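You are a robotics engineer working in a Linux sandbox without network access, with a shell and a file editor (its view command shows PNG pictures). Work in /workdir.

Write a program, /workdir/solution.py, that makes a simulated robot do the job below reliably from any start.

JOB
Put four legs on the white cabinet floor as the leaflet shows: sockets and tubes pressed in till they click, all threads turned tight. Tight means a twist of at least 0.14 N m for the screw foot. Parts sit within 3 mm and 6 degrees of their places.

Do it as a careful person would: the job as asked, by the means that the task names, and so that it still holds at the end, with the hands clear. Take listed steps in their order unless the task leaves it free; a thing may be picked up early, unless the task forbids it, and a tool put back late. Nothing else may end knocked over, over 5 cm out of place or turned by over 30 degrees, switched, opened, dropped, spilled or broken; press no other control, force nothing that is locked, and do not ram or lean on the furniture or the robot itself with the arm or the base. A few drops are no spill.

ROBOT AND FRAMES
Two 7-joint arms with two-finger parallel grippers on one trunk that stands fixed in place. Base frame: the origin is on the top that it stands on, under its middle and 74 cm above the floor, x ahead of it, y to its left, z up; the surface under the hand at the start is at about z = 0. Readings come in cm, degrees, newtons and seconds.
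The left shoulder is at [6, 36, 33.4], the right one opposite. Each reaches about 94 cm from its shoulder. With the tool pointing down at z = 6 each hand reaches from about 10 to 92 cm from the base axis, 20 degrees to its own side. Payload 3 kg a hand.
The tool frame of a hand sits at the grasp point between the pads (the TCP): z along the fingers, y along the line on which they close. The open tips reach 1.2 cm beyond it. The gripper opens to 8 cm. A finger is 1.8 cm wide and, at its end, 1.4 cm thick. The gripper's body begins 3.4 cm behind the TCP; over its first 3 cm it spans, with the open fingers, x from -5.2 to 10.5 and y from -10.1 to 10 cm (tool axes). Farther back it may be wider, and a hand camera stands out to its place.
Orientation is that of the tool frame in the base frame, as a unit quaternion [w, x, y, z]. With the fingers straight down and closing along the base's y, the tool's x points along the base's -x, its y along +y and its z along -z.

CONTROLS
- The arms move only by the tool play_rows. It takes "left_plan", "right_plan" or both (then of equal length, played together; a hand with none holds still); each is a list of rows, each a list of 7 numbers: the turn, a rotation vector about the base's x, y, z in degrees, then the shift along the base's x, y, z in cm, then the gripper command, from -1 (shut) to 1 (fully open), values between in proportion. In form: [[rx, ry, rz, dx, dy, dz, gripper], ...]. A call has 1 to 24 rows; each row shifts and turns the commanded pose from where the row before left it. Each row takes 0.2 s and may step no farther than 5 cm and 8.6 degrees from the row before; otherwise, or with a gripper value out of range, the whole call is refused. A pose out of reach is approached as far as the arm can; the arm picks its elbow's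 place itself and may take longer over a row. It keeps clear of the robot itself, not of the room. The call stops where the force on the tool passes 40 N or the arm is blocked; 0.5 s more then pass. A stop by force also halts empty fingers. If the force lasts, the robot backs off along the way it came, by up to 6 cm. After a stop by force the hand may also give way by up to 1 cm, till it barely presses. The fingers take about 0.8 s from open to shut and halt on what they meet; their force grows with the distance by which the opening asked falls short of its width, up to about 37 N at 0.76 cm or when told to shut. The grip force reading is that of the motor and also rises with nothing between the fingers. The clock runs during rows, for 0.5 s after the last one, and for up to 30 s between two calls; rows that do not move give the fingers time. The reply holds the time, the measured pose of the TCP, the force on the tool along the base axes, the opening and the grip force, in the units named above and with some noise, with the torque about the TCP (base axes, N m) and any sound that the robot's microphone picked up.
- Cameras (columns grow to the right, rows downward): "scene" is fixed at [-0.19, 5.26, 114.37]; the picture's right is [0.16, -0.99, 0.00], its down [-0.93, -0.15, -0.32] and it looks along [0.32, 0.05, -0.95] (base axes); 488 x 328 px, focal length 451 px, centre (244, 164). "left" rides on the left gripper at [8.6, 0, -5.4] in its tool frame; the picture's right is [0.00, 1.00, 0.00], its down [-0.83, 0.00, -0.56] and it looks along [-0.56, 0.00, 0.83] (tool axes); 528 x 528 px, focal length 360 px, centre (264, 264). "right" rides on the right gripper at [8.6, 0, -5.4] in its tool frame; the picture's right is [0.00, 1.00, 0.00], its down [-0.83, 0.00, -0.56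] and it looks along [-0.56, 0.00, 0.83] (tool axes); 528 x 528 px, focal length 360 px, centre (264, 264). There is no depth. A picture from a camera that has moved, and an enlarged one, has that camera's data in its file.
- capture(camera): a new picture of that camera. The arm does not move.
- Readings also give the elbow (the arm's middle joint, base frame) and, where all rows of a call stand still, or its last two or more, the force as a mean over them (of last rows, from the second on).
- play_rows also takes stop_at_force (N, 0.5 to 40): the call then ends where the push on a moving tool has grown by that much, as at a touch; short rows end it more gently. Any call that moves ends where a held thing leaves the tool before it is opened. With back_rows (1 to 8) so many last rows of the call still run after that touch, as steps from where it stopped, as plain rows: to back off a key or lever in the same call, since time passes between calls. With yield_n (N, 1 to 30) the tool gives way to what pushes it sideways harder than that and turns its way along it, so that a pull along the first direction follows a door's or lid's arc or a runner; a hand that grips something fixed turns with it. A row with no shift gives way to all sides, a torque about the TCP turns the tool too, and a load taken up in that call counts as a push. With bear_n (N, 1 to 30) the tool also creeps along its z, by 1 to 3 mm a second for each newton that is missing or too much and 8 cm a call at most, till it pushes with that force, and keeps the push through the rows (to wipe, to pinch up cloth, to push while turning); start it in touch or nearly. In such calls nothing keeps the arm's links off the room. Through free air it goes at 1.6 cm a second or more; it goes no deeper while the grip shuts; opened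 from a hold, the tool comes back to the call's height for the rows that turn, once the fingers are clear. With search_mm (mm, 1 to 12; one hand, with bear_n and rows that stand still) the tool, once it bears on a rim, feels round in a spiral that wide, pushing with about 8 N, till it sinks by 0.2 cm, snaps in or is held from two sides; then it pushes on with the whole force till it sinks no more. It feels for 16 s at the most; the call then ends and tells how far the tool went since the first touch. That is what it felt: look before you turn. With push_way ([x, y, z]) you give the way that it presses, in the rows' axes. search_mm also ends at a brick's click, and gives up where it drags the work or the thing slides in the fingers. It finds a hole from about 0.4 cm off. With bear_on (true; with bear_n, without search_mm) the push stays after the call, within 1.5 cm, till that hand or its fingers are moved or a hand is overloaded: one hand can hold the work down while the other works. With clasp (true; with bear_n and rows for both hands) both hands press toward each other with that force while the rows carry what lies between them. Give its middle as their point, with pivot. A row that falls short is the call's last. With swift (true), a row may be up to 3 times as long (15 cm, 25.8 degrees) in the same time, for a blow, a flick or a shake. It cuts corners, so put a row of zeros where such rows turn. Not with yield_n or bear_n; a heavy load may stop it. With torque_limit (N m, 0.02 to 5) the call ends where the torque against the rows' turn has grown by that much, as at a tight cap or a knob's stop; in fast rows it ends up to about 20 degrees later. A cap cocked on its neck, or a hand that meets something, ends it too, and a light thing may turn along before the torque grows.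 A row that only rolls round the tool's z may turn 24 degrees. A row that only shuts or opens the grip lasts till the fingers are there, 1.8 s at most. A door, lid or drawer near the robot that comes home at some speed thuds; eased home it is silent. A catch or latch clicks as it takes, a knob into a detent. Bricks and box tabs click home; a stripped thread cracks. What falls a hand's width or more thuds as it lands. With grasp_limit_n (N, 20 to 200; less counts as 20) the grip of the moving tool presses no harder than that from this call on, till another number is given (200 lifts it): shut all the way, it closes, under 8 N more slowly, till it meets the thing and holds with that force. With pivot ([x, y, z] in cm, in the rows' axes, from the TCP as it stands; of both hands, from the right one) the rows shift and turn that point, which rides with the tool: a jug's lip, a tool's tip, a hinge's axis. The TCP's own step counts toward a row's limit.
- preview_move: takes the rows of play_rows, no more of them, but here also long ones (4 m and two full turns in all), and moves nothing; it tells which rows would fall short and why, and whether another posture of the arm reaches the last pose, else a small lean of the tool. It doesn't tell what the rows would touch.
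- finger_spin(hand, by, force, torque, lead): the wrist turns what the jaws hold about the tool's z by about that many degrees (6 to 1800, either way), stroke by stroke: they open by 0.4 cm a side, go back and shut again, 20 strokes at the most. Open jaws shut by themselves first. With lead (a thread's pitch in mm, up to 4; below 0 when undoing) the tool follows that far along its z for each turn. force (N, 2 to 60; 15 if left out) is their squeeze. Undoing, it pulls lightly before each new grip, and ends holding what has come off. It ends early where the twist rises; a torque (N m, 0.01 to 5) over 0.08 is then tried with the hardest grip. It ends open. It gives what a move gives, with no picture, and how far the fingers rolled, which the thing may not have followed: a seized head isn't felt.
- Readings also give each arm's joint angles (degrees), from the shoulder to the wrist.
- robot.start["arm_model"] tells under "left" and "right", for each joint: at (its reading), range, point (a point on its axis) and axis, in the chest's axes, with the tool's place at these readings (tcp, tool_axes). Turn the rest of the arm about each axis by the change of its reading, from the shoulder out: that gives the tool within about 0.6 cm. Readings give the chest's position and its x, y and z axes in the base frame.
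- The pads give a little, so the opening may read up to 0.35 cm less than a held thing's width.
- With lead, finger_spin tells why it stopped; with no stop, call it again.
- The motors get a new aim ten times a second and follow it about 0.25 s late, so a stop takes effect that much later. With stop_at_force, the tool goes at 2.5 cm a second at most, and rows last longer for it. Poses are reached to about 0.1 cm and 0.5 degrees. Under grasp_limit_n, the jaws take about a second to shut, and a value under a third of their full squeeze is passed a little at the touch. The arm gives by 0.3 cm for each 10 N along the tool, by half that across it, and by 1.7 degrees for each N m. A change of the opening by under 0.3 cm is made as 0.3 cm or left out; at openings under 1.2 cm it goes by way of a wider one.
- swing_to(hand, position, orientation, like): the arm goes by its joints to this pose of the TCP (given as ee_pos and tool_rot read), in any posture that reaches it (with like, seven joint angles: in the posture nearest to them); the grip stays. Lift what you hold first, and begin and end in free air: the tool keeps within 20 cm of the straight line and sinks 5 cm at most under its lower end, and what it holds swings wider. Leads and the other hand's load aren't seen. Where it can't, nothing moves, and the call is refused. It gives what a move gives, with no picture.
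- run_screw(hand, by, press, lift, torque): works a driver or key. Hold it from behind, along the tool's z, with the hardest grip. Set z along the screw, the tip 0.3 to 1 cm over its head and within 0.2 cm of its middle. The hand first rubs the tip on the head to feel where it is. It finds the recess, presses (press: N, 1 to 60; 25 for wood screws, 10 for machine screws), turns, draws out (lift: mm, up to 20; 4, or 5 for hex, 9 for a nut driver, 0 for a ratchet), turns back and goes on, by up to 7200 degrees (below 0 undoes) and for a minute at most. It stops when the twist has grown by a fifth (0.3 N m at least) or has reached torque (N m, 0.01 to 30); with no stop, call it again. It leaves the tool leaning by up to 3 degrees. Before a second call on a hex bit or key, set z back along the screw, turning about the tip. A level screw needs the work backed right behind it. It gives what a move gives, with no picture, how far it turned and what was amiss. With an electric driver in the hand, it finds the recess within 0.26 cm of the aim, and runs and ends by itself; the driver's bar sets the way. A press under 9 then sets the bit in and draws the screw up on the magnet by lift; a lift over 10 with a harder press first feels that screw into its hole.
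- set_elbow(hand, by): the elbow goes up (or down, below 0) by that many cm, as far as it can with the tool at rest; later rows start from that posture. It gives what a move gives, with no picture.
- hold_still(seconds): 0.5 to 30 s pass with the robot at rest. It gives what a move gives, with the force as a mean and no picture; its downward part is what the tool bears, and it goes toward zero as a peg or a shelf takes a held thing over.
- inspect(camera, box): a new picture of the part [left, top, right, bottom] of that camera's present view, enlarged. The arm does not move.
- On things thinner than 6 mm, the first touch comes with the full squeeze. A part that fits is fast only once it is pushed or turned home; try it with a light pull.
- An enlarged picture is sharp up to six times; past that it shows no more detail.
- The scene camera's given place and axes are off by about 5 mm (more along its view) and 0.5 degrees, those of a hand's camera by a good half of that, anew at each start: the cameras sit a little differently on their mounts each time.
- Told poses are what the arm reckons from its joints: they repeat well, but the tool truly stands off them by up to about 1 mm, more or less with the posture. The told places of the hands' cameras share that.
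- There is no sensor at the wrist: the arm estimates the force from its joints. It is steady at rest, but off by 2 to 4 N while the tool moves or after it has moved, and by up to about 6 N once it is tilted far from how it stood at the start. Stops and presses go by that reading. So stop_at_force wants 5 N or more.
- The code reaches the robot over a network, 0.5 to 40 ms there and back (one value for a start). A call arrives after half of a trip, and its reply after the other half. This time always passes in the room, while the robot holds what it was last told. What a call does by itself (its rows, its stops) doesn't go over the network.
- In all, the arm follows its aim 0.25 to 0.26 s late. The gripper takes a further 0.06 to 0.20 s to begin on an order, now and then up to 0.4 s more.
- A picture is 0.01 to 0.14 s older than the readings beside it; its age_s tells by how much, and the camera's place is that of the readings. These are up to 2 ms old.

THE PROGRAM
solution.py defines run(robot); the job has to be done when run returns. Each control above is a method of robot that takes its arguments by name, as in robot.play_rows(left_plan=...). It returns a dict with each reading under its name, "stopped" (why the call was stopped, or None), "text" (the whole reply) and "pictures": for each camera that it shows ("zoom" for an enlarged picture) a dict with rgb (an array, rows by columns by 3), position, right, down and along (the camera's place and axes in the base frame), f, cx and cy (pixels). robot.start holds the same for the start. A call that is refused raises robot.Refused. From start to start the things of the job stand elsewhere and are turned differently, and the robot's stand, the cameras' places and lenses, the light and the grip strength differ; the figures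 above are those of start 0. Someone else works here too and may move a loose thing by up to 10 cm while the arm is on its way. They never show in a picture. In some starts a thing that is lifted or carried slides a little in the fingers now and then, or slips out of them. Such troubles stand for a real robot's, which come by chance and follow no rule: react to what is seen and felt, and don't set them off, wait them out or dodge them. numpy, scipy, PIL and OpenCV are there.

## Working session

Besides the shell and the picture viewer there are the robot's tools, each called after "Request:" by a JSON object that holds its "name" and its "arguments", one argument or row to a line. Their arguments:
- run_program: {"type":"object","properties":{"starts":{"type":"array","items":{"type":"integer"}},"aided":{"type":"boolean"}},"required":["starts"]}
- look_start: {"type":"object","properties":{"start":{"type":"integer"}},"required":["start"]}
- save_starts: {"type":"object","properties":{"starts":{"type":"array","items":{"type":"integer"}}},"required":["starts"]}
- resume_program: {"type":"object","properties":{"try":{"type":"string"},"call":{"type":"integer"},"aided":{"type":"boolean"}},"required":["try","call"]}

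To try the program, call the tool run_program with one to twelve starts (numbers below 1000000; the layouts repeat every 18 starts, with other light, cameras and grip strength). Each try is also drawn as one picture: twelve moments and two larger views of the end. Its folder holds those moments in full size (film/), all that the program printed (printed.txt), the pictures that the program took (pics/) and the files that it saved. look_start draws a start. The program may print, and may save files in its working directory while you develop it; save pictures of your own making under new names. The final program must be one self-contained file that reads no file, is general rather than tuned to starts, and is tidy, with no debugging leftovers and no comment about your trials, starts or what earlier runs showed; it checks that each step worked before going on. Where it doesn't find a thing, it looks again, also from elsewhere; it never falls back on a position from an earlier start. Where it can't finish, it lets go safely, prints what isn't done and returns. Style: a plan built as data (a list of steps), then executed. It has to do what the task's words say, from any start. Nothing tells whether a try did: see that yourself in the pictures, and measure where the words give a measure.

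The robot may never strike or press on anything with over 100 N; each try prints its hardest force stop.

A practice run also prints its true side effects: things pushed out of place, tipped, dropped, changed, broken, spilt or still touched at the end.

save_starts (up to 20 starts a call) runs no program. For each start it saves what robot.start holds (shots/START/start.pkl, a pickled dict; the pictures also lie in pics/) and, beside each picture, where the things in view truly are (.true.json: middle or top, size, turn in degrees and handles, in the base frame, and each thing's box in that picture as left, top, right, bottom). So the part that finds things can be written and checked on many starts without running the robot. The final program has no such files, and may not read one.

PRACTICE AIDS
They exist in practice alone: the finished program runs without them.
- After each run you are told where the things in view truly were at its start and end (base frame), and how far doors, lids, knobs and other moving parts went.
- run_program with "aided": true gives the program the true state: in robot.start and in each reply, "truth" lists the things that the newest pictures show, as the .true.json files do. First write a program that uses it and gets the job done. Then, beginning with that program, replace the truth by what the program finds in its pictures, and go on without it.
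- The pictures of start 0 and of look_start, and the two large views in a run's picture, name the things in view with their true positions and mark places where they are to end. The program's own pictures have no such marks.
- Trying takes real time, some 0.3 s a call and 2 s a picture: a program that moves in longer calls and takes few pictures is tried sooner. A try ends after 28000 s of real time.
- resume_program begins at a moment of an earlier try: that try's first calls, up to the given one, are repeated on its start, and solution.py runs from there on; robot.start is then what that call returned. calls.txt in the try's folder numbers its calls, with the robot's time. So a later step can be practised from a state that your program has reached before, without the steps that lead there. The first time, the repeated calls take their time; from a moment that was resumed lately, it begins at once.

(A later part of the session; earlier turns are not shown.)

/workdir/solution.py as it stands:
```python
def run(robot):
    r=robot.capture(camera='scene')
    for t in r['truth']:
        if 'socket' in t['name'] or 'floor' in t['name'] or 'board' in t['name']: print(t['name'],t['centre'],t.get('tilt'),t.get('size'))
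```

```bash
cd /workdir && ls && wc -l src/*.py && cat build.py && cat ed.py
```

```text
a.txt
a2.txt
b.txt
b2.txt
build.py
c0.txt
c1.txt
d0.txt
d1.txt
dev
e1.py
e2.py
e3.py
e4.py
e5.py
e6.py
e7.py
ed.py
edges.pkl
mkresume.py
mont.py
pics
runs
shots
show.sh
solution.py
solution_033.py
solution_042.py
src
src_033
src_bak024
src_bak027
src_bak031
src_bak032
src_bak038
src_bak040
src_bak041
src_pretidy
start0
t.py
t1.py
t2.py
t_170.py
t_all.sh
t_carry.py
t_choice.py
t_close.py
t_col.py
t_cov.py
t_dims.py
t_drop.py
t_drop2.py
t_dry.py
t_edge.py
t_edge2.py
t_edge3.py
t_far.py
t_fin.py
t_floor.py
t_held.py
t_ins.py
t_kin.py
t_leaf.py
t_mem.py
t_mem2.py
t_moves.py
t_park.py
t_plan.py
t_reach.py
t_reg.py
t_retry.py
t_short.py
t_surv.py
t_surv2.py
t_why.py
tab.py
   190 src/a_geometry.py
   109 src/b_kit.py
   165 src/c_body.py
   379 src/d_arm.py
   247 src/e_sight.py
   276 src/f_parts.py
   256 src/g_grasps.py
   217 src/h_looking.py
   298 src/i_skills.py
    94 src/j_plan.py
  2231 total
import sys,glob
def lib(): return ''.join(open(f).read() for f in sorted(glob.glob('/workdir/src/*.py')))
if __name__=='__main__':
    open('/workdir/solution.py','w').write(lib()+''.join('\n\n'+open(f).read() for f in sys.argv[1:]))
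def sub(f,a,b,n=1):
    f='/workdir/'+(f if '/' in f else 'src/'+f); s=open(f).read(); assert s.count(a)>=1,(f,a); open(f,'w').write(s.replace(a,b,n))
def between(f,a,b,new):
    f='/workdir/'+(f if '/' in f else 'src/'+f); s=open(f).read(); i=s.index(a); j=s.index(b,i) if b else len(s); open(f,'w').write(s[:i]+new+s[j:])
```

```bash
cd /workdir && python build.py && diff solution.py solution_042.py && echo same; cat src/a*.py src/b*.py src/c*.py
```

```text
same
"""Put four legs (socket, tube, screw foot) on the white cabinet floor.

The hand cameras find the floor by its holes and the loose parts by their outlines. Every
grasp and every path is planned against that picture of the table, and every step is checked
by sight, sound or touch before the next one begins.

Lengths are in cm and angles in degrees. A pose is a 4 x 4 matrix in the base frame.
"""
import contextlib
import functools
import itertools
from dataclasses import dataclass, field

import cv2
import numpy as np
from scipy.optimize import least_squares
from scipy.sparse.csgraph import dijkstra
from scipy.spatial.distance import cdist
from scipy.spatial.transform import Rotation


class Setback(Exception):
    """A step did not work out; it may be tried again after a fresh look."""


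# --------------------------------------------------------------------------------------------
# Geometry
# --------------------------------------------------------------------------------------------

X, Y, UP = np.eye(3)
TOOL_DOWN = np.diag([-1.0, 1.0, -1.0])


def length(vectors):
    return np.linalg.norm(vectors, axis=-1)


def unit(vectors):
    return vectors / np.maximum(length(vectors), 1e-9)[..., None]


def combine(*choices):
    """Every combination of some choices, as one flat array for each of them."""
    return [grid.ravel() for grid in np.meshgrid(*choices)]


def turn(axis, degrees):
    """Rotation matrices about a unit axis, one for each angle."""
    angle = np.radians(degrees)[..., None, None]
    cross = np.cross(np.eye(3), axis)
    return np.eye(3) + np.sin(angle) * cross + (1 - np.cos(angle)) * (cross @ cross)


def pose(position=(0, 0, 0), rotation=np.eye(3)):
    position = np.asarray(position, float)
    result = np.zeros(np.broadcast_shapes(position.shape[:-1], rotation.shape[:-2]) + (4, 4))
    result[..., :3, :3], result[..., :3, 3], result[..., 3, 3] = rotation, position, 1
    return result


def nudge(six):
    """The pose given by a shift (cm) and a rotation vector (radians)."""
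    return pose(six[:3], Rotation.from_rotvec(six[3:]).as_matrix())


def shifted(poses, shift):
    return pose(poses[..., :3, 3] + shift, poses[..., :3, :3])


def place_points(poses, points):
    return points @ np.swapaxes(poses[..., :3, :3], -1, -2) + poses[..., None, :3, 3]


def difference(start, end):
    """Shift (cm) and rotation vector (degrees) that lead from one pose to another."""
    rotation = end[..., :3, :3] @ np.swapaxes(start[..., :3, :3], -1, -2)
    return (end[..., :3, 3] - start[..., :3, 3],
            Rotation.from_matrix(rotation).as_rotvec(degrees=True))


def angle_between(a, b):
    return np.degrees(np.arccos(np.clip(np.sum(unit(a) * unit(b), axis=-1), -1, 1)))


def tilt_of(poses):
    return angle_between(poses[..., :3, 2], UP)


def frame_from(first, second):
    """The rotation whose x is the first direction and whose y lies toward the second."""
    x = unit(first)
    z = unit(np.cross(x, second))
    return np.stack(np.broadcast_arrays(x, np.cross(z, x), z), axis=-1)


def tool_rotation(yaw=0.0, pitch=0.0, roll=0.0):
    """Fingers down, then leaning; at a positive pitch the camera's side of the hand is up."""
    return turn(UP, yaw) @ turn(X, roll) @ turn(Y, pitch) @ TOOL_DOWN


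class Solid:
    """A box with rounded upright edges; fully rounded, it is a cylinder."""

    def __init__(self, where, half, rounding=0.0):
        self.pose, self.half, self.rounding = where, np.asarray(half, float), rounding
        reach = np.abs(where[:3, :3]) @ self.half
        self.low, self.high = where[:3, 3] - reach, where[:3, 3] + reach

    def moved(self, by):
        return Solid(by @ self.pose, self.half, self.rounding)

    def distance(self, points):
        x, y, z = (np.abs((points - self.pose[:3, 3]) @ self.pose[:3, :3]) - self.half).T
        x, y = x + self.rounding, y + self.rounding
        side = (np.hypot(np.maximum(x, 0), np.maximum(y, 0))
                + np.minimum(np.maximum(x, y), 0) - self.rounding)
        return (np.hypot(np.maximum(side, 0), np.maximum(z, 0))
                + np.minimum(np.maximum(side, z), 0)).T

    def blocks(self, points, eye):
        """Whether the solid stands between each point and an eye."""
        start = self.pose[:3, :3].T @ (points - self.pose[:3, 3]).T
        way = self.pose[:3, :3].T @ (eye - points).T + 1e-9
        middles, spans = -start / way, np.abs((self.half[:, None] - 0.03) / way)
        enter, leave = (middles - spans).max(0, initial=0), (middles + spans).min(0, initial=1)
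        nearest = np.clip(-np.sum(start[:2] * way[:2], 0) / np.sum(way[:2] ** 2, 0), enter, leave)
        radius = np.hypot(*self.half[:2] - self.rounding) + self.rounding - 0.03
        return (enter < leave) & (np.hypot(*start[:2] + nearest * way[:2]) < radius)

    def outline(self, spacing):
        """Points round the cross-section and their outward normals, in the solid's frame."""
        inner = self.half[:2] - self.rounding
        count = max(2, round(self.rounding * np.pi / 2 / spacing))
        corner = (np.arange(count) + 0.5) * 90 / count
        points, normals = [], []
        for quarter, sign in enumerate(([1, 1], [-1, 1], [-1, -1], [1, -1])):
            arc = turn(UP, 90 * quarter + corner)[:, :2, 0]
            if self.rounding:
                points.append(inner * sign + self.rounding * arc)
                normals.append(arc)
            out, along = turn(UP, 90.0 * quarter)[:2, :2].T
            steps = int(np.ceil(2 * inner[1 - quarter % 2] / spacing))
            offsets = ((np.arange(steps) + 0.5) * 2 / max(steps, 1) - 1) * inner[1 - quarter % 2]
            points.append(out * self.half[:2] + offsets[:, None] * along)
            normals.append(np.tile(out, (steps, 1)))
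        return [np.pad(np.concatenate(rows), ((0, 0), (0, 1))) for rows in (points, normals)]

    def rims(self, spacing=0.5):
        """Points round both end faces: enough to span the solid."""
        ring = (self.outline(spacing)[0] if self.rounding else
                np.array([[1, 1, 0], [1, -1, 0], [-1, 1, 0], [-1, -1, 0]]) * self.half)
        end = UP * self.half
        return place_points(self.pose, np.concatenate([ring + end, ring - end]))

    def skin(self, spacing):
        """Points all over the surface of a plain box."""
        steps = [np.linspace(-1, 1, int(np.ceil(2 * h / spacing)) + 1) for h in self.half]
        grid = np.array(list(itertools.product(*steps)))
        return place_points(self.pose, grid[np.abs(grid).max(1) == 1] * self.half)


def box(xs, ys, zs, rounding=0.0):
    spans = np.array([xs, ys, zs], float)
    return Solid(pose(spans.mean(1)), np.abs(spans[:, 1] - spans[:, 0]) / 2, rounding)


def cylinder(radius, zs, x=0.0, y=0.0):
    return box((x - radius, x + radius), (y - radius, y + radius), zs, radius)


def clearance(solids, points, reach=4.0):
    """Distance of each point from the nearest solid, counted up to the reach."""
    flat = points.reshape(-1, 3)
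    gaps = np.full(len(flat), float(reach))
    x, y, z = np.ascontiguousarray(flat.T)
    low, high = flat.min(0, initial=1e3) - reach, flat.max(0, initial=-1e3) + reach
    for solid in solids:
        if (solid.low > high).any() or (solid.high < low).any():
            continue
        (x0, y0, z0), (x1, y1, z1) = solid.low - reach, solid.high + reach
        near = np.flatnonzero((x > x0) & (x < x1) & (y > y0) & (y < y1) & (z > z0) & (z < z1))
        gaps[near] = np.minimum(gaps[near], solid.distance(flat[near]))
    return gaps.reshape(points.shape[:-1])


def ball_gaps(points, centres, radii):
    """Distance of each point from the nearest of some balls."""
    squared = (np.sum(points ** 2, -1)[..., :, None] + np.sum(centres ** 2, -1)[..., None, :]
               - 2 * points @ np.swapaxes(centres, -1, -2))
    return (np.sqrt(np.maximum(squared, 0)) - radii).min(-1)


# --------------------------------------------------------------------------------------------
# The kit
# --------------------------------------------------------------------------------------------

EDGE_SPACING = 0.3


@dataclass(eq=False)
class Kind:
    """The shape of a part. Its origin is its middle; z points up once it is fitted."""
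    name: str
    solids: list
    mouths: list = field(default_factory=list)      # (radius, z) of rims round its hollows
    bore: float = 0.0       # radius of a hole right through it
    ribs: list = field(default_factory=list)        # in the fingers' way, but hard to see
    grips: list = field(default_factory=list)       # (width, x, z, cost) where the pads may hold it
    pinches: list = field(default_factory=list)     # (width, z, radius) for holding it end to end
    rests: tuple = ()       # tilts about its x at which it lies still on a flat top
    round: bool = True      # it fits at any turn about its z; else at two, half a turn apart
    snaps: bool = True      # it clicks as it goes home
    seat: float = 0.0       # height of its middle over the floor's top when it is home
    entry: float = 0.0      # it meets the mouth of its place this far above home
    loose: float = 0.0      # and slides in without force until this far above home
    push: float = 0.0       # N with which the hand bears on it as it goes in

    def __post_init__(self):
        self.points = np.concatenate([solid.rims(1.0) for solid in self.solids])
        self.edges = [edges_of(solid) for solid in self.solids]
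        for radius, z in self.mouths:
            self.edges.append(edges_of(cylinder(radius, (z - 0.01, z)))[:, -1:])


def edges_of(solid):
    """Rings round a solid from end to end, as points and the normals of its side there."""
    ring, normals = solid.outline(EDGE_SPACING)
    heights = np.linspace(-1, 1, int(2 * solid.half[2] / EDGE_SPACING) + 2) * solid.half[2]
    order = np.argsort(np.arctan2(ring[:, 1], ring[:, 0]))
    points = ring[order] + heights[:, None, None] * UP + solid.pose[:3, 3]
    return np.stack(np.broadcast_arrays(points, normals[order]))


def socket_rib(angle):
    sloping = pose(rotation=turn(UP, angle)) @ pose((2.2, 0, 0), turn(Y, 50.0))
    return box((-1.1, 1.1), (-0.15, 0.15), (-0.4, 0.4)).moved(sloping)


SOCKET = Kind('socket',
              [box((-4.16, 4.16), (-2.65, 2.65), (-1.05, -0.59), 0.8), cylinder(1.95, (-0.59, 2.0)),
               cylinder(0.46, (-2.07, -1.07), x=3.2), cylinder(0.46, (-2.07, -1.07), x=-3.2)],
              mouths=[(1.5, 2.0)], ribs=[socket_rib(a) for a in (25.0, -25.0, 155.0, -155.0)],
              grips=[(3.9, 0, 0.9, 0), (3.9, 0, 1.4, 0.4), (3.9, 0, 1.8, 1.5),
                     (5.3, 0, -0.8, 2), (0.9, 3.2, -2.25, 3), (0.9, -3.2, -2.25, 3)],
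              pinches=[(3.05, 0.5, 1.7)], rests=(0, 25, 104, 180), round=False,
              seat=1.07, entry=1.0, loose=0.12, push=30)
TUBE = Kind('tube', [cylinder(1.72, (-1.92, 4.05)), cylinder(1.5, (-4.04, -1.92))],
            mouths=[(1.08, 4.06), (1.0, -4.0)], bore=1.08,
            grips=[(3.4, 0, z, abs(z - 1) / 5) for z in (-1, 0, 1, 2, 3.1)] + [(3.0, 0, -3.2, 1)],
            rests=(0, 90, 180), seat=5.0, entry=2.1, loose=0.12, push=30)
FOOT = Kind('foot', [cylinder(2.52, (0.86, 2.25)), cylinder(1.02, (-2.21, 0.86))],
            mouths=[(2.0, 2.26)],
            grips=[(5.1, 0, 1.5, 0), (2.0, 0, -0.7, 0.3), (2.0, 0, -1.4, 0.8)],
            rests=(0, 64, 90, 180), snaps=False, seat=8.42, entry=2.85, loose=1.2, push=9)
KINDS = (SOCKET, TUBE, FOOT)
THREAD_PITCH = 0.3
TIGHTENING_TORQUE = 0.35    # N m: over the 0.14 asked for by more than the reading's doubt

LEAFLET = Kind('leaflet', [
    box((-0.1, 0.1), (-21, 21), (-28.2, 0)).moved(pose((0, 0, 26.5), turn(Y, lean)))
    for lean in (20.0, -20.0)] + [box((-9.7, 9.7), (-21, 21), (-0.1, 0.2))])

# The floor's frame has its origin in the middle of its top face.
BOARD_HEIGHT, FLOOR_HEIGHT = 1.5, 3.3
LEGS = {'far right': np.array([7.5, -11.5, 0]), 'far left': np.array([7.5, 11.5, 0]),
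        'near left': np.array([-7.5, 11.5, 0]), 'near right': np.array([-7.5, -11.5, 0])}
LEG_PLACES = np.array(list(LEGS.values()))
HOLES = np.concatenate([LEG_PLACES - 3.2 * X, LEG_PLACES + 3.2 * X])
HOLE_RADIUS = 0.48
FLOOR = box((-13.2, 13.2), (-16.5, 16.5), (-9, 0))
BOARD = box((-14.7, 18.3), (-43, 43), (-9, BOARD_HEIGHT - FLOOR_HEIGHT))
HOLDERS = [box((x - long / 2, x + long / 2), (y - wide / 2, y + wide / 2), (-1.8, top))
           for x, long, wide, top in [(-5.7, 9, 4.2, -0.5), (4.3, 4.6, 4.6, -0.6),
                                      (13, 4.2, 4.2, 0.2)]
           for y in (-35, -24.5, 24.5, 35)]
BRACKETS = [box((x * 10.2, x * 14.2), (y * 13.5, y * 17.5), (-1.8, -0.7))
            for x in (-1, 1) for y in (-1, 1)]


@dataclass(eq=False)
class Part:
    """One piece of the kit, where it is thought to be."""
    kind: Kind
    pose: np.ndarray
    fitted: bool = False    # it stands in its place on the floor
    quality: float = 0.0    # how well the pictures bear out its pose
    layings: int = 0        # how often it has been laid down in the open

    @property
    def middle(self):
        return self.pose[:3, 3]

    @property
    def tip(self):
        """The middle of the end that goes in first."""
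        return self.middle + self.kind.points[:, 2].min() * self.pose[:3, 2]

    def solids(self):
        return [solid.moved(self.pose) for solid in self.kind.solids + self.kind.ribs]

# --------------------------------------------------------------------------------------------
# The robot's body
# --------------------------------------------------------------------------------------------

TABLE = box((-200, 200), (-200, 200), (-50, 0))
CAMERA_POST = [cylinder(4.8, (0, 9)), box((-12.7, 7.4), (-2.7, 2.7), (8.8, 11.3)),
               cylinder(1.8, (0, 105)).moved(pose((-0.3, 0, 11), turn(Y, -12.7)))]
CAMERA_MOUNT = pose((8.6, 0, -5.4), np.array([Y, unit(np.array([-0.827, 0, -0.562])),
                                              unit(np.array([-0.562, 0, 0.827]))]).T)
HOUSING = box((-2.1, 2.1), (-10.1, 10.1), (-11, -3.4))
PLUG = box((-5.2, -2.9), (-1.7, 1.7), (-8.3, -4.5))
CAMERA = box((-1.5, 1.5), (-1.2, 1.2), (-2.4, 0)).moved(CAMERA_MOUNT)
PALM = np.concatenate([HOUSING.skin(2.3), PLUG.skin(2.0), CAMERA.skin(1.6),
                       np.linspace((3, 0, -9), (8, 0, -7), 4)])
FINGERTIP = np.array([(x * (0.9 if z < 1.1 else 0.55), y, z) for x in (-1, -0.5, 0, 0.5, 1)
                      for y in (0, 0.7, 1.4) for z in (1.2, 0.85, 0.15, -0.6)])
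FINGER_SHANK = np.array([(x, y, z) for x in (-1.1, 0, 1.1) for y, z in (
    (1.8, -1.4), (2.4, -2.4), (2.4, -3.3), (1.1, -1.5), (0.9, -2.4))])
HAND_OUTLINE = np.concatenate([HOUSING.skin(5.1), PLUG.rims(), CAMERA.rims(),
                               np.linspace((0, -5.4, 1), (0, 5.4, 1), 5)])
HAND_BALLS = np.array([(0, y, -7, 4.2) for y in np.linspace(-7.5, 7.5, 5)]
                      + [(0, y, -1, 2.6) for y in np.linspace(-4.5, 4.5, 4)]
                      + [(-3.5, 0, -6.4, 3), (5, 0, -8, 2.5), (9.2, 0, -6.6, 2.5)])
PAD_MIDDLE = 0.3            # how far the pads' middle lies beyond the TCP
EMPTY_OPENING = 0.4         # no part is as thin as this


def finger_solids(opening):
    return [solid for side in (-1, 1) for solid in (
        box((-0.95, 0.95), side * (opening / 2 + np.array([0, 1.5])), (-0.7, 1.25)),
        box((-1.15, 1.15), side * (opening / 2 + np.array([0.6, 2.0])), (-1.6, -0.6)),
        box((-1.2, 1.2), side * (opening / 2 + np.array([0.9, 2.6])), (-3.5, -1.6)))]


def finger_points(opening):
    """Points on both fingers in the tool frame, for one opening or for many."""
    outward = np.multiply.outer(opening, Y / 2)[..., None, :]
    finger = np.concatenate([FINGERTIP, FINGER_SHANK]) + outward
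    return np.concatenate([finger, finger * [1, -1, 1]], axis=-2)


def base_solids(shoulder):
    """The fixed foot of an arm."""
    solids = [cylinder(7.5, (0, 6)), cylinder(6.6, (6, 14)), box((-15.5, 1), (-9.6, 9.6), (0, 1.5)),
              box((-15.5, 0), (-8.4, 8.4), (0, 5)), box((-15.5, 0), (-7.2, 7.2), (0, 11))]
    return [solid.moved(pose(shoulder * [1, 1, 0])) for solid in solids]


class Chain:
    """Kinematics and bulk of one arm."""

    # Its balls: up to the elbow, up to the wrist, from the shoulder on, from the wrist on.
    TRUNK, LIMB, MOVING, WRIST = slice(17), slice(26), slice(8, None), slice(26, None)

    def __init__(self, model, chest):
        self.low, self.high = np.array(model['range']).T
        self.axes, self.points = unit(np.array(model['axis'])), np.array(model['point']) + chest
        rotation = Rotation.from_matrix(np.array(model['tool_axes']).T).as_matrix()
        self.tool = pose(np.array(model['tcp']) + chest, rotation)
        self.tool, self.points, axes = self.forward(-np.array(model['at']))
        self.axes = np.round(axes)
        self.shoulder = self.points[1]
        self.side = np.sign(self.shoulder[1])

    def forward(self, joints):
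        """The tool's pose, and a point on each joint's axis with that axis."""
        rotation, shift, points, axes = np.eye(3), np.zeros(joints.shape[:-1] + (3,)), [], []
        for index, (point, axis) in enumerate(zip(self.points, self.axes)):
            points.append(rotation @ point + shift)
            rotation = rotation @ turn(axis, joints[..., index])
            axes.append(rotation @ axis)
            shift = points[-1] - rotation @ point
        return pose(shift, rotation) @ self.tool, np.stack(points, -2), np.stack(axes, -2)

    def margin(self, joints):
        return np.minimum(joints - self.low, self.high - joints)

    def postures(self, tools, step=8.0, least_margin=5.0):
        """Joint angles that reach each tool pose, and the index of the pose that each reaches.

        With the last joint given, the wrist's place fixes the elbow's angle, and the forearm
        has to stand at a right angle to the sixth axis: that leaves four closed-form answers.
        """
        spins = np.arange(self.low[6] + least_margin + 1, self.high[6] - least_margin, step)
        which, last = combine(np.arange(len(tools)), spins)
        hand = tools[which] @ np.linalg.inv(self.tool)
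        link6 = hand[:, :3, :3] @ turn(self.axes[6], -last)
        flange = place_points(hand, self.points[6:])[:, 0]
        span = flange + link6 @ (self.points[5] - self.points[6]) - self.shoulder
        upper, lower = self.points[3] - self.shoulder, self.points[5] - self.points[3]
        cosine = ((np.sum(span ** 2, 1) - upper @ upper - lower @ lower)
                  / (2 * length(upper) * length(lower)))
        elbow = np.degrees(np.arccos(np.clip(cosine, -1, 1))) + angle_between(upper, lower)
        bend = turn(self.axes[3], elbow)
        rest_span, rest_forearm = upper + bend @ lower, bend @ UP
        sixth = link6 @ self.axes[5]
        frame = frame_from(span, sixth)
        along = np.sum(unit(rest_span) * rest_forearm, 1)
        across = -along * np.sum(sixth * frame[..., 0], 1) / np.sum(sixth * frame[..., 1], 1)
        aside = 1 - along ** 2 - across ** 2
        found = []
        for sign, lean in itertools.product((1, -1), repeat=2):
            local = np.stack([along, across, sign * np.sqrt(np.maximum(aside, 0))], 1)
            forearm = np.einsum('nij,nj->ni', frame, local)
            arm = frame_from(span, forearm) @ np.swapaxes(frame_from(rest_span, rest_forearm), 1, 2)
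            wrist = np.swapaxes(arm @ bend, 1, 2) @ link6
            joints = np.degrees(np.stack([
                np.arctan2(lean * arm[:, 1, 2], lean * arm[:, 0, 2]),
                lean * np.arccos(np.clip(arm[:, 2, 2], -1, 1)),
                np.arctan2(lean * arm[:, 2, 1], -lean * arm[:, 2, 0]), np.zeros(len(arm)),
                np.arctan2(-wrist[:, 0, 1], wrist[:, 1, 1]),
                np.arctan2(-wrist[:, 2, 0], wrist[:, 2, 2]), np.zeros(len(arm))], 1))
            joints *= self.axes.sum(1)
            joints[:, 3], joints[:, 6] = elbow, last
            good = (np.abs(cosine) < 1) & (aside > 0) & (self.margin(joints).min(1) > least_margin)
            found.append((joints[good], which[good]))
        return [np.concatenate(column) for column in zip(*found)]

    def jacobian(self, joints):
        tool, points, axes = self.forward(joints)
        levers = np.cross(axes, tool[..., None, :3, 3] - points) / 40
        return tool, np.swapaxes(np.concatenate([levers, axes], -1), -1, -2)

    def follow(self, joints, goals, steps=6):
        """The postures that straight rows lead through, and how far they end from the goals."""
        start = self.forward(joints)[0]
        shift, rotation = difference(start, goals)
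        path = []
        for share in np.minimum(np.arange(1, steps + 2) / steps, 1):
            turned = Rotation.from_rotvec(share * rotation, degrees=True).as_matrix()
            tool, jacobian = self.jacobian(joints)
            aim = pose(start[:, :3, 3] + share * shift, turned @ start[:, :3, :3])
            to_go = difference(tool, aim)
            error = np.concatenate([to_go[0] / 40, np.radians(to_go[1])], 1)[..., None]
            flipped = np.swapaxes(jacobian, 1, 2)
            change = flipped @ np.linalg.solve(jacobian @ flipped + 1e-4 * np.eye(6), error)
            joints = joints + np.degrees(change[..., 0])
            path.append(joints)
        return np.stack(path, 1), length(difference(self.forward(joints)[0], goals)[0])

    def balls(self, joints):
        """The tool's pose, and centres and radii of balls that cover the links."""
        tool, points, axes = self.forward(joints)
        shoulder, upper_end, elbow, wrist = (points[..., i, :] for i in (1, 2, 3, 5))
        forearm = axes[..., 4, :] * self.axes[4, 2]
        plate = -self.side * axes[..., 5, :] * self.axes[5, 1]
        tcp, sideways, ahead = (tool[..., :3, i] for i in (3, 1, 2))
        links = [
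            (shoulder - 18 * UP, shoulder - 5 * UP, 5.8, 4),
            (shoulder - 7 * axes[..., 1, :], shoulder + 7 * axes[..., 1, :], 6.2, 4),
            (0.8 * shoulder + 0.2 * upper_end, 0.25 * shoulder + 0.75 * upper_end, 6.3, 5),
            (elbow - 5.5 * axes[..., 3, :], elbow + 5.5 * axes[..., 3, :], 6.2, 4),
            (wrist - 33 * forearm, wrist - 22 * forearm, 6.2, 3),
            (wrist - 19 * forearm + 3 * plate, wrist - 4 * forearm + 8 * plate, 5.0, 6),
            (wrist - plate, wrist + 7.5 * plate, 5.6, 3),
            (tcp - 24.5 * ahead, tcp - 13 * ahead, 4.9, 4),
            (tcp - 12.5 * ahead - 7.5 * sideways, tcp - 12.5 * ahead + 7.5 * sideways, 2.4, 6)]
        starts, ends, radii, counts = zip(*links)
        centres = [np.linspace(*link, axis=-2) for link in zip(starts, ends, counts)]
        return tool, np.concatenate(centres, -2), np.repeat(radii, counts)

    def apart(self, joints, other_joints):
        """How far the links stand from each other in two postures, at the most."""
        return length(self.balls(joints)[1] - self.balls(other_joints)[1]).max()
```

```bash
cd /workdir && cat src/d*.py
```

```text
class Arm:
    """One arm with its hand and camera: its latest readings and its plain moves."""

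    def __init__(self, robot, name, sounds):
        self.robot, self.name, self.sounds = robot, name, sounds
        self.chain = Chain(robot.start['arm_model'][name], np.array(robot.start['chest position']))
        self.base = base_solids(self.chain.shoulder)
        self.camera_error = np.eye(4)
        self.white = None       # the colour that its camera gives to the floor
        self.grip = 1.0
        self.load = None        # the part in the fingers
        self.hold = None        # its pose in the tool frame
        self.gripped = None     # the same as it was grasped, or as it was after its last slide
        self.trail = []         # postures that it has swung through
        self.refused = []       # postures that it would not swing to
        self.read(robot.start)

    def read(self, reply):
        w, x, y, z = reply[self.name + '_tool_rot']
        self.tool = pose(reply[self.name + '_ee_pos'], Rotation.from_quat([x, y, z, w]).as_matrix())
        self.joints = np.array(reply[self.name + '_joint angles'])
        self.opening = reply[self.name + '_opening']
        lines = reply.get('text', '').splitlines()
        self.sounds.extend(line for line in lines if line.startswith('heard'))
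        if self.load:
            self.load.pose = self.tool @ self.hold
        return reply

    def call(self, control, **arguments):
        try:
            return self.read(getattr(self.robot, control)(**arguments))
        except self.robot.Refused as refusal:
            raise Setback(f'the {self.name} arm refused to move: {refusal}') from None

    def play(self, steps, **options):
        """Play rows of a turn and a shift each; tell why they stopped, if they did."""
        rows = [[*map(float, step), float(self.grip)] for step in steps]
        for first in range(0, len(rows), 24):
            options[self.name + '_plan'] = rows[first:first + 24]
            stopped = self.call('play_rows', **options)['stopped']
            if stopped:
                return stopped
        return None

    def move(self, goal, pace=2.0, stop_at_force=15):
        """Go straight to a pose, by so many cm a row, unless something is in the way."""
        shift, rotation = difference(self.tool, goal)
        count = int(max(length(shift) / pace, length(rotation) / 6)) + 1
        step = np.concatenate([rotation, shift]) / count
        return self.play([step] * count, stop_at_force=stop_at_force)

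    def is_at(self, goal, within=0.4):
        shift, rotation = difference(self.tool, goal)
        return length(shift) < within and length(rotation) < 8 * within

    def settle_at(self, goal, within=0.04):
        """Work off what friction in the joints has left of a move."""
        for _ in range(3):
            if self.is_at(goal, within) or self.move(goal):
                break

    def open_to(self, width):
        self.grip = np.clip(width / 4 - 1, -1, 1)
        self.play(np.zeros((1, 6)))

    def swing(self, joints):
        """Go to a posture by the joints, unless the arm refuses that way."""
        goal = self.chain.forward(joints)[0]
        x, y, z, w = Rotation.from_matrix(goal[:3, :3]).as_quat().tolist()
        try:
            reply = self.robot.swing_to(hand=self.name, position=goal[:3, 3].tolist(),
                                        orientation=[w, x, y, z], like=joints.tolist())
        except self.robot.Refused:
            return False
        self.trail.append(self.joints)
        self.read(reply)
        self.check_load()
        if not self.is_at(goal, 1.5):
            raise Setback(f'the {self.name} arm was stopped on its way: {reply["stopped"]}')
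        return True

    def hop_to(self, posture):
        """Swing along a line in joint space, in hops that bulge too little for the arm to seek
        its own way. The answer tells whether the arm has kept to that line up to its end."""
        for _ in range(20):
            line = np.linspace(self.joints, posture, 25)
            places = self.chain.forward(line)[0][:, :3, 3]
            ends = [end for end in (24, 18, 13, 9, 6, 3) if is_direct(places[:end + 1])] or [1]
            reach = next((end for end in ends if self.swing(line[end])), None)
            if not reach or self.chain.apart(self.joints, line[reach]) > 9:
                self.refused.append(line[reach or ends[-1]])
                break
            if reach == 24:
                return True
        return False

    def check_load(self):
        if self.load and self.opening < EMPTY_OPENING:
            lost, self.load = self.load, None
            raise Setback(f'the {lost.kind.name} slipped out of the fingers')

    def hand_points(self):
        """Points on the hand and on its load, in the tool frame."""
        load = [place_points(self.hold, self.load.kind.points)] if self.load else []
        return np.concatenate([PALM, finger_points(self.opening), *load])

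    def bulk(self, joints):
        """Centres and radii of balls that cover the links and the hand."""
        tool, centres, radii = self.chain.balls(joints)
        return (np.concatenate([centres, place_points(tool, HAND_BALLS[:, :3])]),
                np.concatenate([radii, HAND_BALLS[:, 3]]))


# --------------------------------------------------------------------------------------------
# Moving without touching anything
# --------------------------------------------------------------------------------------------

# The arms stay over the bench, under the head of the post, and do not reach round behind it.
BOUNDS = [box((-200, 200), (-200, -88), (0, 200)), box((100, 200), (-200, 200), (0, 200)),
          box((-200, -38), (-200, 200), (0, 200)), box((-200, 5), (-10, 10), (75, 200)),
          box((-200, -10), (-1, 1), (0, 200))]
TRAVEL_MARGIN = 2.0
CRAMPED_STRETCH = np.array([14.0, 150.0])   # within it the hand, and the body, regain the margin
WAYS_OUT = 4 * unit(np.array([way for way in itertools.product((-1, 0, 1), repeat=3) if any(way)]))
PARKED = np.array([0.0, -32, 0, 105, 0, 75, 0])
# Where a load may be carried, from the straight line on the bench; the last skirts the leaflet.
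LANES = np.array([(0, 0, 16), (0, 0, 21), (0, 0, 28), (-10, 0, 18)])


class Workspace:
    """All that stands on the table, and the ways through it."""

    def __init__(self, robot):
        self.sounds = []        # what has been heard during the present step
        self.arms = [Arm(robot, name, self.sounds) for name in ('left', 'right')]
        self.floor = None       # the floor's pose, once it has been found
        self.bench = TABLE
        self.furniture = []     # floor, board, holders and leaflet
        self.leaflet = []
        self.screen = None      # it stands along the bench's left edge
        self.parts = []
        self.misses = []        # tool poses at which a grasp has failed
        self.random = np.random.default_rng(0)

    def other(self, arm):
        return self.arms[arm is self.arms[0]]

    def arm_by(self, point):
        """The arm on whose side of the bench a point lies."""
        return self.arms[int(point[1] < 0)]

    def loose(self, kinds=KINDS):
        return [part for part in self.parts if part.kind in kinds and not part.fitted]

    def things(self, but=None):
        loads = [but] + [arm.load for arm in self.arms]
        return self.furniture + [solid for part in self.parts if part not in loads
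                                 for solid in part.solids()]

    def obstacles(self, but=None):
        bases = [solid for arm in self.arms for solid in arm.base]
        return [TABLE, self.screen, *BOUNDS, *CAMERA_POST, *bases, *self.things(but)]

    def body_room(self, arm, joints, other_joints=PARKED):
        """How much more room the links have, and the hand beside the robot, than they need.

        The robot's own guard stops an arm a few cm short of either arm.
        """
        other = self.other(arm)
        tool, centres, radii = arm.chain.balls(joints)
        hand, other_arm = place_points(tool, HAND_OUTLINE), other.bulk(other_joints)
        (links, sizes), (wrist, girths), trunk, limb = (
            (centres[..., span, :], radii[span])
            for span in (Chain.MOVING, Chain.WRIST, Chain.TRUNK, Chain.LIMB))
        gaps = [clearance(self.obstacles(), links, reach=10) - sizes - 1,
                clearance(CAMERA_POST, links, reach=11) - sizes - 2,
                clearance(arm.base + other.base, links, reach=12) - sizes - 3.2,
                clearance(arm.base, hand, reach=6) - 3,
                clearance(other.base, hand, reach=7) - 4.4,
                ball_gaps(links, *other_arm) - sizes - 3.2,
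                ball_gaps(hand, *other_arm) - 4.6,
                ball_gaps(hand, *limb) - 4,
                ball_gaps(wrist, *trunk) - girths - 3.2]
        if arm.refused:
            gaps.append(np.abs(joints[..., None, :] - arm.refused).max(-1) / 4 - 2)
        return np.min([gap.min(-1) for gap in gaps], axis=0)

    def travel_room(self, arm, joints):
        """The spare room of the hand and of the body, for swinging through each posture."""
        hand = place_points(arm.chain.forward(joints)[0], arm.hand_points())
        return np.stack([clearance(self.obstacles(), hand).min(-1) - TRAVEL_MARGIN,
                         self.body_room(arm, joints, self.other(arm).joints)], -1)

    @staticmethod
    def strain(arm, joints):
        """A cost for postures near a joint's end, stretched, bent back, wrung or low."""
        tight = np.maximum(0, 1 - arm.chain.margin(joints) / 25)
        _, lean, upper_twist, bend, lower_twist, wrist, _ = np.moveaxis(joints, -1, 0)
        elbow_height = arm.chain.forward(joints)[1][..., 3, 2]
        beyond = [(55 - bend) / 12, (-45 - lean) / 8, (np.abs(upper_twist) - 85) / 20,
                  (np.abs(lower_twist) - 110) / 30, -wrist / 20, (50 - elbow_height) / 25]
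        return 3 * np.sum(tight ** 2, -1) + np.maximum(beyond, 0).sum(0)

    def best_posture(self, arm, tools, costs=0.0, onward=()):
        """The cheapest way to reach one of the tool poses and to go straight on from there.

        Each entry of `onward` holds, for each tool pose, a pose to go to from it. The answer
        is the cost, the index of the pose, and the postures at it and at each onward pose.
        """
        if not len(tools):
            return None
        joints, which = arm.chain.postures(tools, step=8.0 if len(tools) < 30 else 16.0)
        away = np.abs(joints - arm.joints)
        total = (np.broadcast_to(costs, len(tools))[which] + self.strain(arm, joints)
                 + (away.max(1) + away.mean(1)) / 250)
        order = np.argsort(total)[:640]
        for batch in np.split(order, [40, 160]):
            room = self.body_room(arm, joints[batch]) if len(batch) else batch
            batch, room = batch[room > 0][:40], room[room > 0][:40]
            if not len(batch):
                continue
            stops, cost = [joints[batch]], total[batch]
            for goals in onward:
                path, miss = arm.chain.follow(stops[0], goals[which[batch]])
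                fine = (miss < 0.1) & (arm.chain.margin(path).min((1, 2)) > 4)
                on_the_way = self.body_room(arm, path[:, 1::2]).min(1)
                room = np.minimum(room, np.where(fine, on_the_way, -1))
                cost = cost + (self.strain(arm, path).max(1) / 2
                               + np.abs(path[:, -1] - stops[0]).max(1) / 60)
                stops.append(path[:, -1])
            cost = np.where(room > 0, cost + np.maximum(0, 2 - room) / 1.5, np.inf)
            best = np.argmin(cost)
            if np.isfinite(cost[best]):
                return cost[best], which[batch[best]], [stop[best] for stop in stops]
        return None

    def explore(self, arm, ends, is_free):
        """Grow a tree of free moves from each end; give the postures by which they join."""
        trees = [[[end]] for end in ends]
        for attempt in range(1200):
            trees.reverse()
            target = ends[attempt // 2 % 2] + self.random.normal(size=7) * (25 + attempt / 10)
            target = np.clip(target, arm.chain.low + 5, arm.chain.high - 5)
            branches = []
            for tree in trees:
                nearest = tree[np.argmin(cdist([target], [branch[-1] for branch in tree]))]
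                stretch = free_stretch(nearest[-1], target, is_free)
                if len(stretch) < 3:
                    break
                if branches and np.array_equal(stretch[-1], target):
                    return np.array(branches[0][1:] + nearest[1:])
                target = stretch[min(len(stretch) - 2, 20)]
                tree.append(nearest + [target])
                branches.append(tree[-1])
        return np.zeros((0, 7))

    def swing_costs(self, arm, nodes):
        """What it costs to swing between each two of some postures.

        A load is best kept low and far from the bench's edges: it stays there if it falls.
        """
        places = arm.chain.forward(np.linspace(nodes[:, None], nodes, 7))[0][..., :3, 3]
        middles, toll = (places[1:] + places[:-1]) / 2, 2.0
        if arm.load:
            inland = -self.bench.distance(middles * [1, 1, 0] - 25 * UP)
            toll = (middles[..., 2] / 8) ** 2 * (1 + np.maximum(0, 18 - inland) / 6)
        return cdist(nodes, nodes) + np.sum(toll * length(np.diff(places, axis=0)), 0) + 25

    def route(self, arm, goal):
        """Postures that lead to the goal: straight, over the top, or wherever there is a way."""
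        chain, ends = arm.chain, np.array([arm.joints, goal])
        tools, room = chain.forward(ends)[0], self.travel_room(arm, ends)

        def is_free(joints, leeway=0.2):
            """Close to an end that is cramped itself, less room than the margin will do."""
            away = cdist(chain.forward(joints)[0][:, :3, 3], tools[:, :3, 3])
            nearness = np.maximum(0, 1 - away[..., None] / CRAMPED_STRETCH)
            least = (np.minimum(0, room - leeway) * nearness).min(1)
            return np.all(self.travel_room(arm, joints) >= least, axis=1)

        raised = [chain.follow(ends, shifted(tools, rise * UP))[0][:, -1] for rise in (6, 14, 26)]
        level = [level_way(chain, ends, lane) for lane in LANES if arm.load]
        nodes = np.clip(np.vstack(raised + level + arm.trail[-8:]), chain.low + 5, chain.high - 5)
        nodes = np.concatenate([ends, nodes[is_free(nodes)]])
        for _ in range(3):
            way = cheapest_way(nodes, self.swing_costs(arm, nodes), is_free)
            if way is not None:
                return way
            more = self.explore(arm, ends, functools.partial(is_free, leeway=0.05))
            nodes = np.concatenate([nodes, more])
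        arm.refused.append(goal)
        raise Setback(f'no free way was found for the {arm.name} arm')

    def ease(self, arm):
        """While the arm is too cramped to swing, shift the hand toward where it has more room."""
        for _ in range(4):
            now = self.travel_room(arm, arm.joints)
            if now[1] > -0.2:
                break
            goals = shifted(arm.tool, WAYS_OUT)
            path, miss = arm.chain.follow(np.tile(arm.joints, (len(goals), 1)), goals)
            hand, body = self.travel_room(arm, path).T
            fine = ((miss < 0.1) & (arm.chain.margin(path[:, -1]).min(1) > 2)
                    & (hand.min(0) > min(0, now[0] - 0.2)) & (body[-1] > now[1]))
            if not fine.any():
                break
            arm.move(goals[np.argmax(np.where(fine, body[-1], -np.inf))])

    def travel(self, arm, goal):
        """Swing to a posture, by another way if the arm refuses one."""
        if goal is not PARKED:
            self.park(self.other(arm))
        for _ in range(4):
            self.ease(arm)
            if all(arm.hop_to(posture) for posture in self.route(arm, goal)):
                return
        raise Setback(f'the {arm.name} arm refused the ways that were planned')

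    def aim_camera(self, arm, eyes, target, costs=0.0, rolls=np.arange(0.0, 360, 30)):
        """Bring the hand's camera to one of some places, looking at the target, if it can be."""
        upright = frame_from(target - eyes, X + 0.1 * Y)[:, None, :, [1, 2, 0]]
        tools = pose(eyes[:, None], upright @ turn(UP, rolls)) @ np.linalg.inv(CAMERA_MOUNT)
        costs = np.repeat(np.broadcast_to(costs, len(eyes)), len(rolls))
        tools = tools.reshape(-1, 4, 4)
        free = clearance(self.obstacles(), place_points(tools, arm.hand_points())).min(1) > 3
        found = self.best_posture(arm, tools[free], costs[free])
        if found:
            self.travel(arm, found[2][0])
        return bool(found)

    def park(self, arm):
        """Hold the hand high up at the arm's own side, where it waits while the other works."""
        if np.abs(arm.joints - PARKED).max() > 10:
            self.travel(arm, PARKED)


def screen_at(y):
    return box((-200, 200), (y, 200), (0, 200))


def free_stretch(start, end, is_free):
    """The postures from a start toward an end, as far as they are free."""
    line = np.linspace(start, end, int(np.abs(end - start).max() / 2) + 3)
    return line[:np.argmin(np.append(is_free(line), False))]


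def level_way(chain, ends, lane):
    """Postures between two others that take the hand along a straight and level lane."""
    between = np.linspace(*ends, 7)
    tools = chain.forward(between)[0]
    line = np.linspace(*tools[[0, -1], :3, 3], len(tools)) * [1, 1, 0] + lane
    return chain.follow(between, pose(line, tools[:, :3, :3]))[0][:, -1]


def cheapest_way(nodes, costs, is_free):
    """The cheapest free path from the first posture to the second by way of the others."""
    free = set()
    while True:
        totals, before = dijkstra(costs, indices=0, return_predecessors=True)
        if np.isinf(totals[1]):
            return None
        path = [1]
        while path[0]:
            path.insert(0, before[path[0]])
        for a, b in set(zip(path, path[1:])) - free:
            if not np.array_equal(free_stretch(nodes[a], nodes[b], is_free)[-1:], nodes[[b]]):
                costs[a, b] = costs[b, a] = 0
                break
            free.add((a, b))
        else:
            return nodes[path[1:]]


def is_direct(places):
    chord = np.linspace(places[0], places[-1], len(places))
    return (length(places - chord).max() < 12
            and places[:, 2].min() > min(places[0, 2], places[-1, 2]) - 3)
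```

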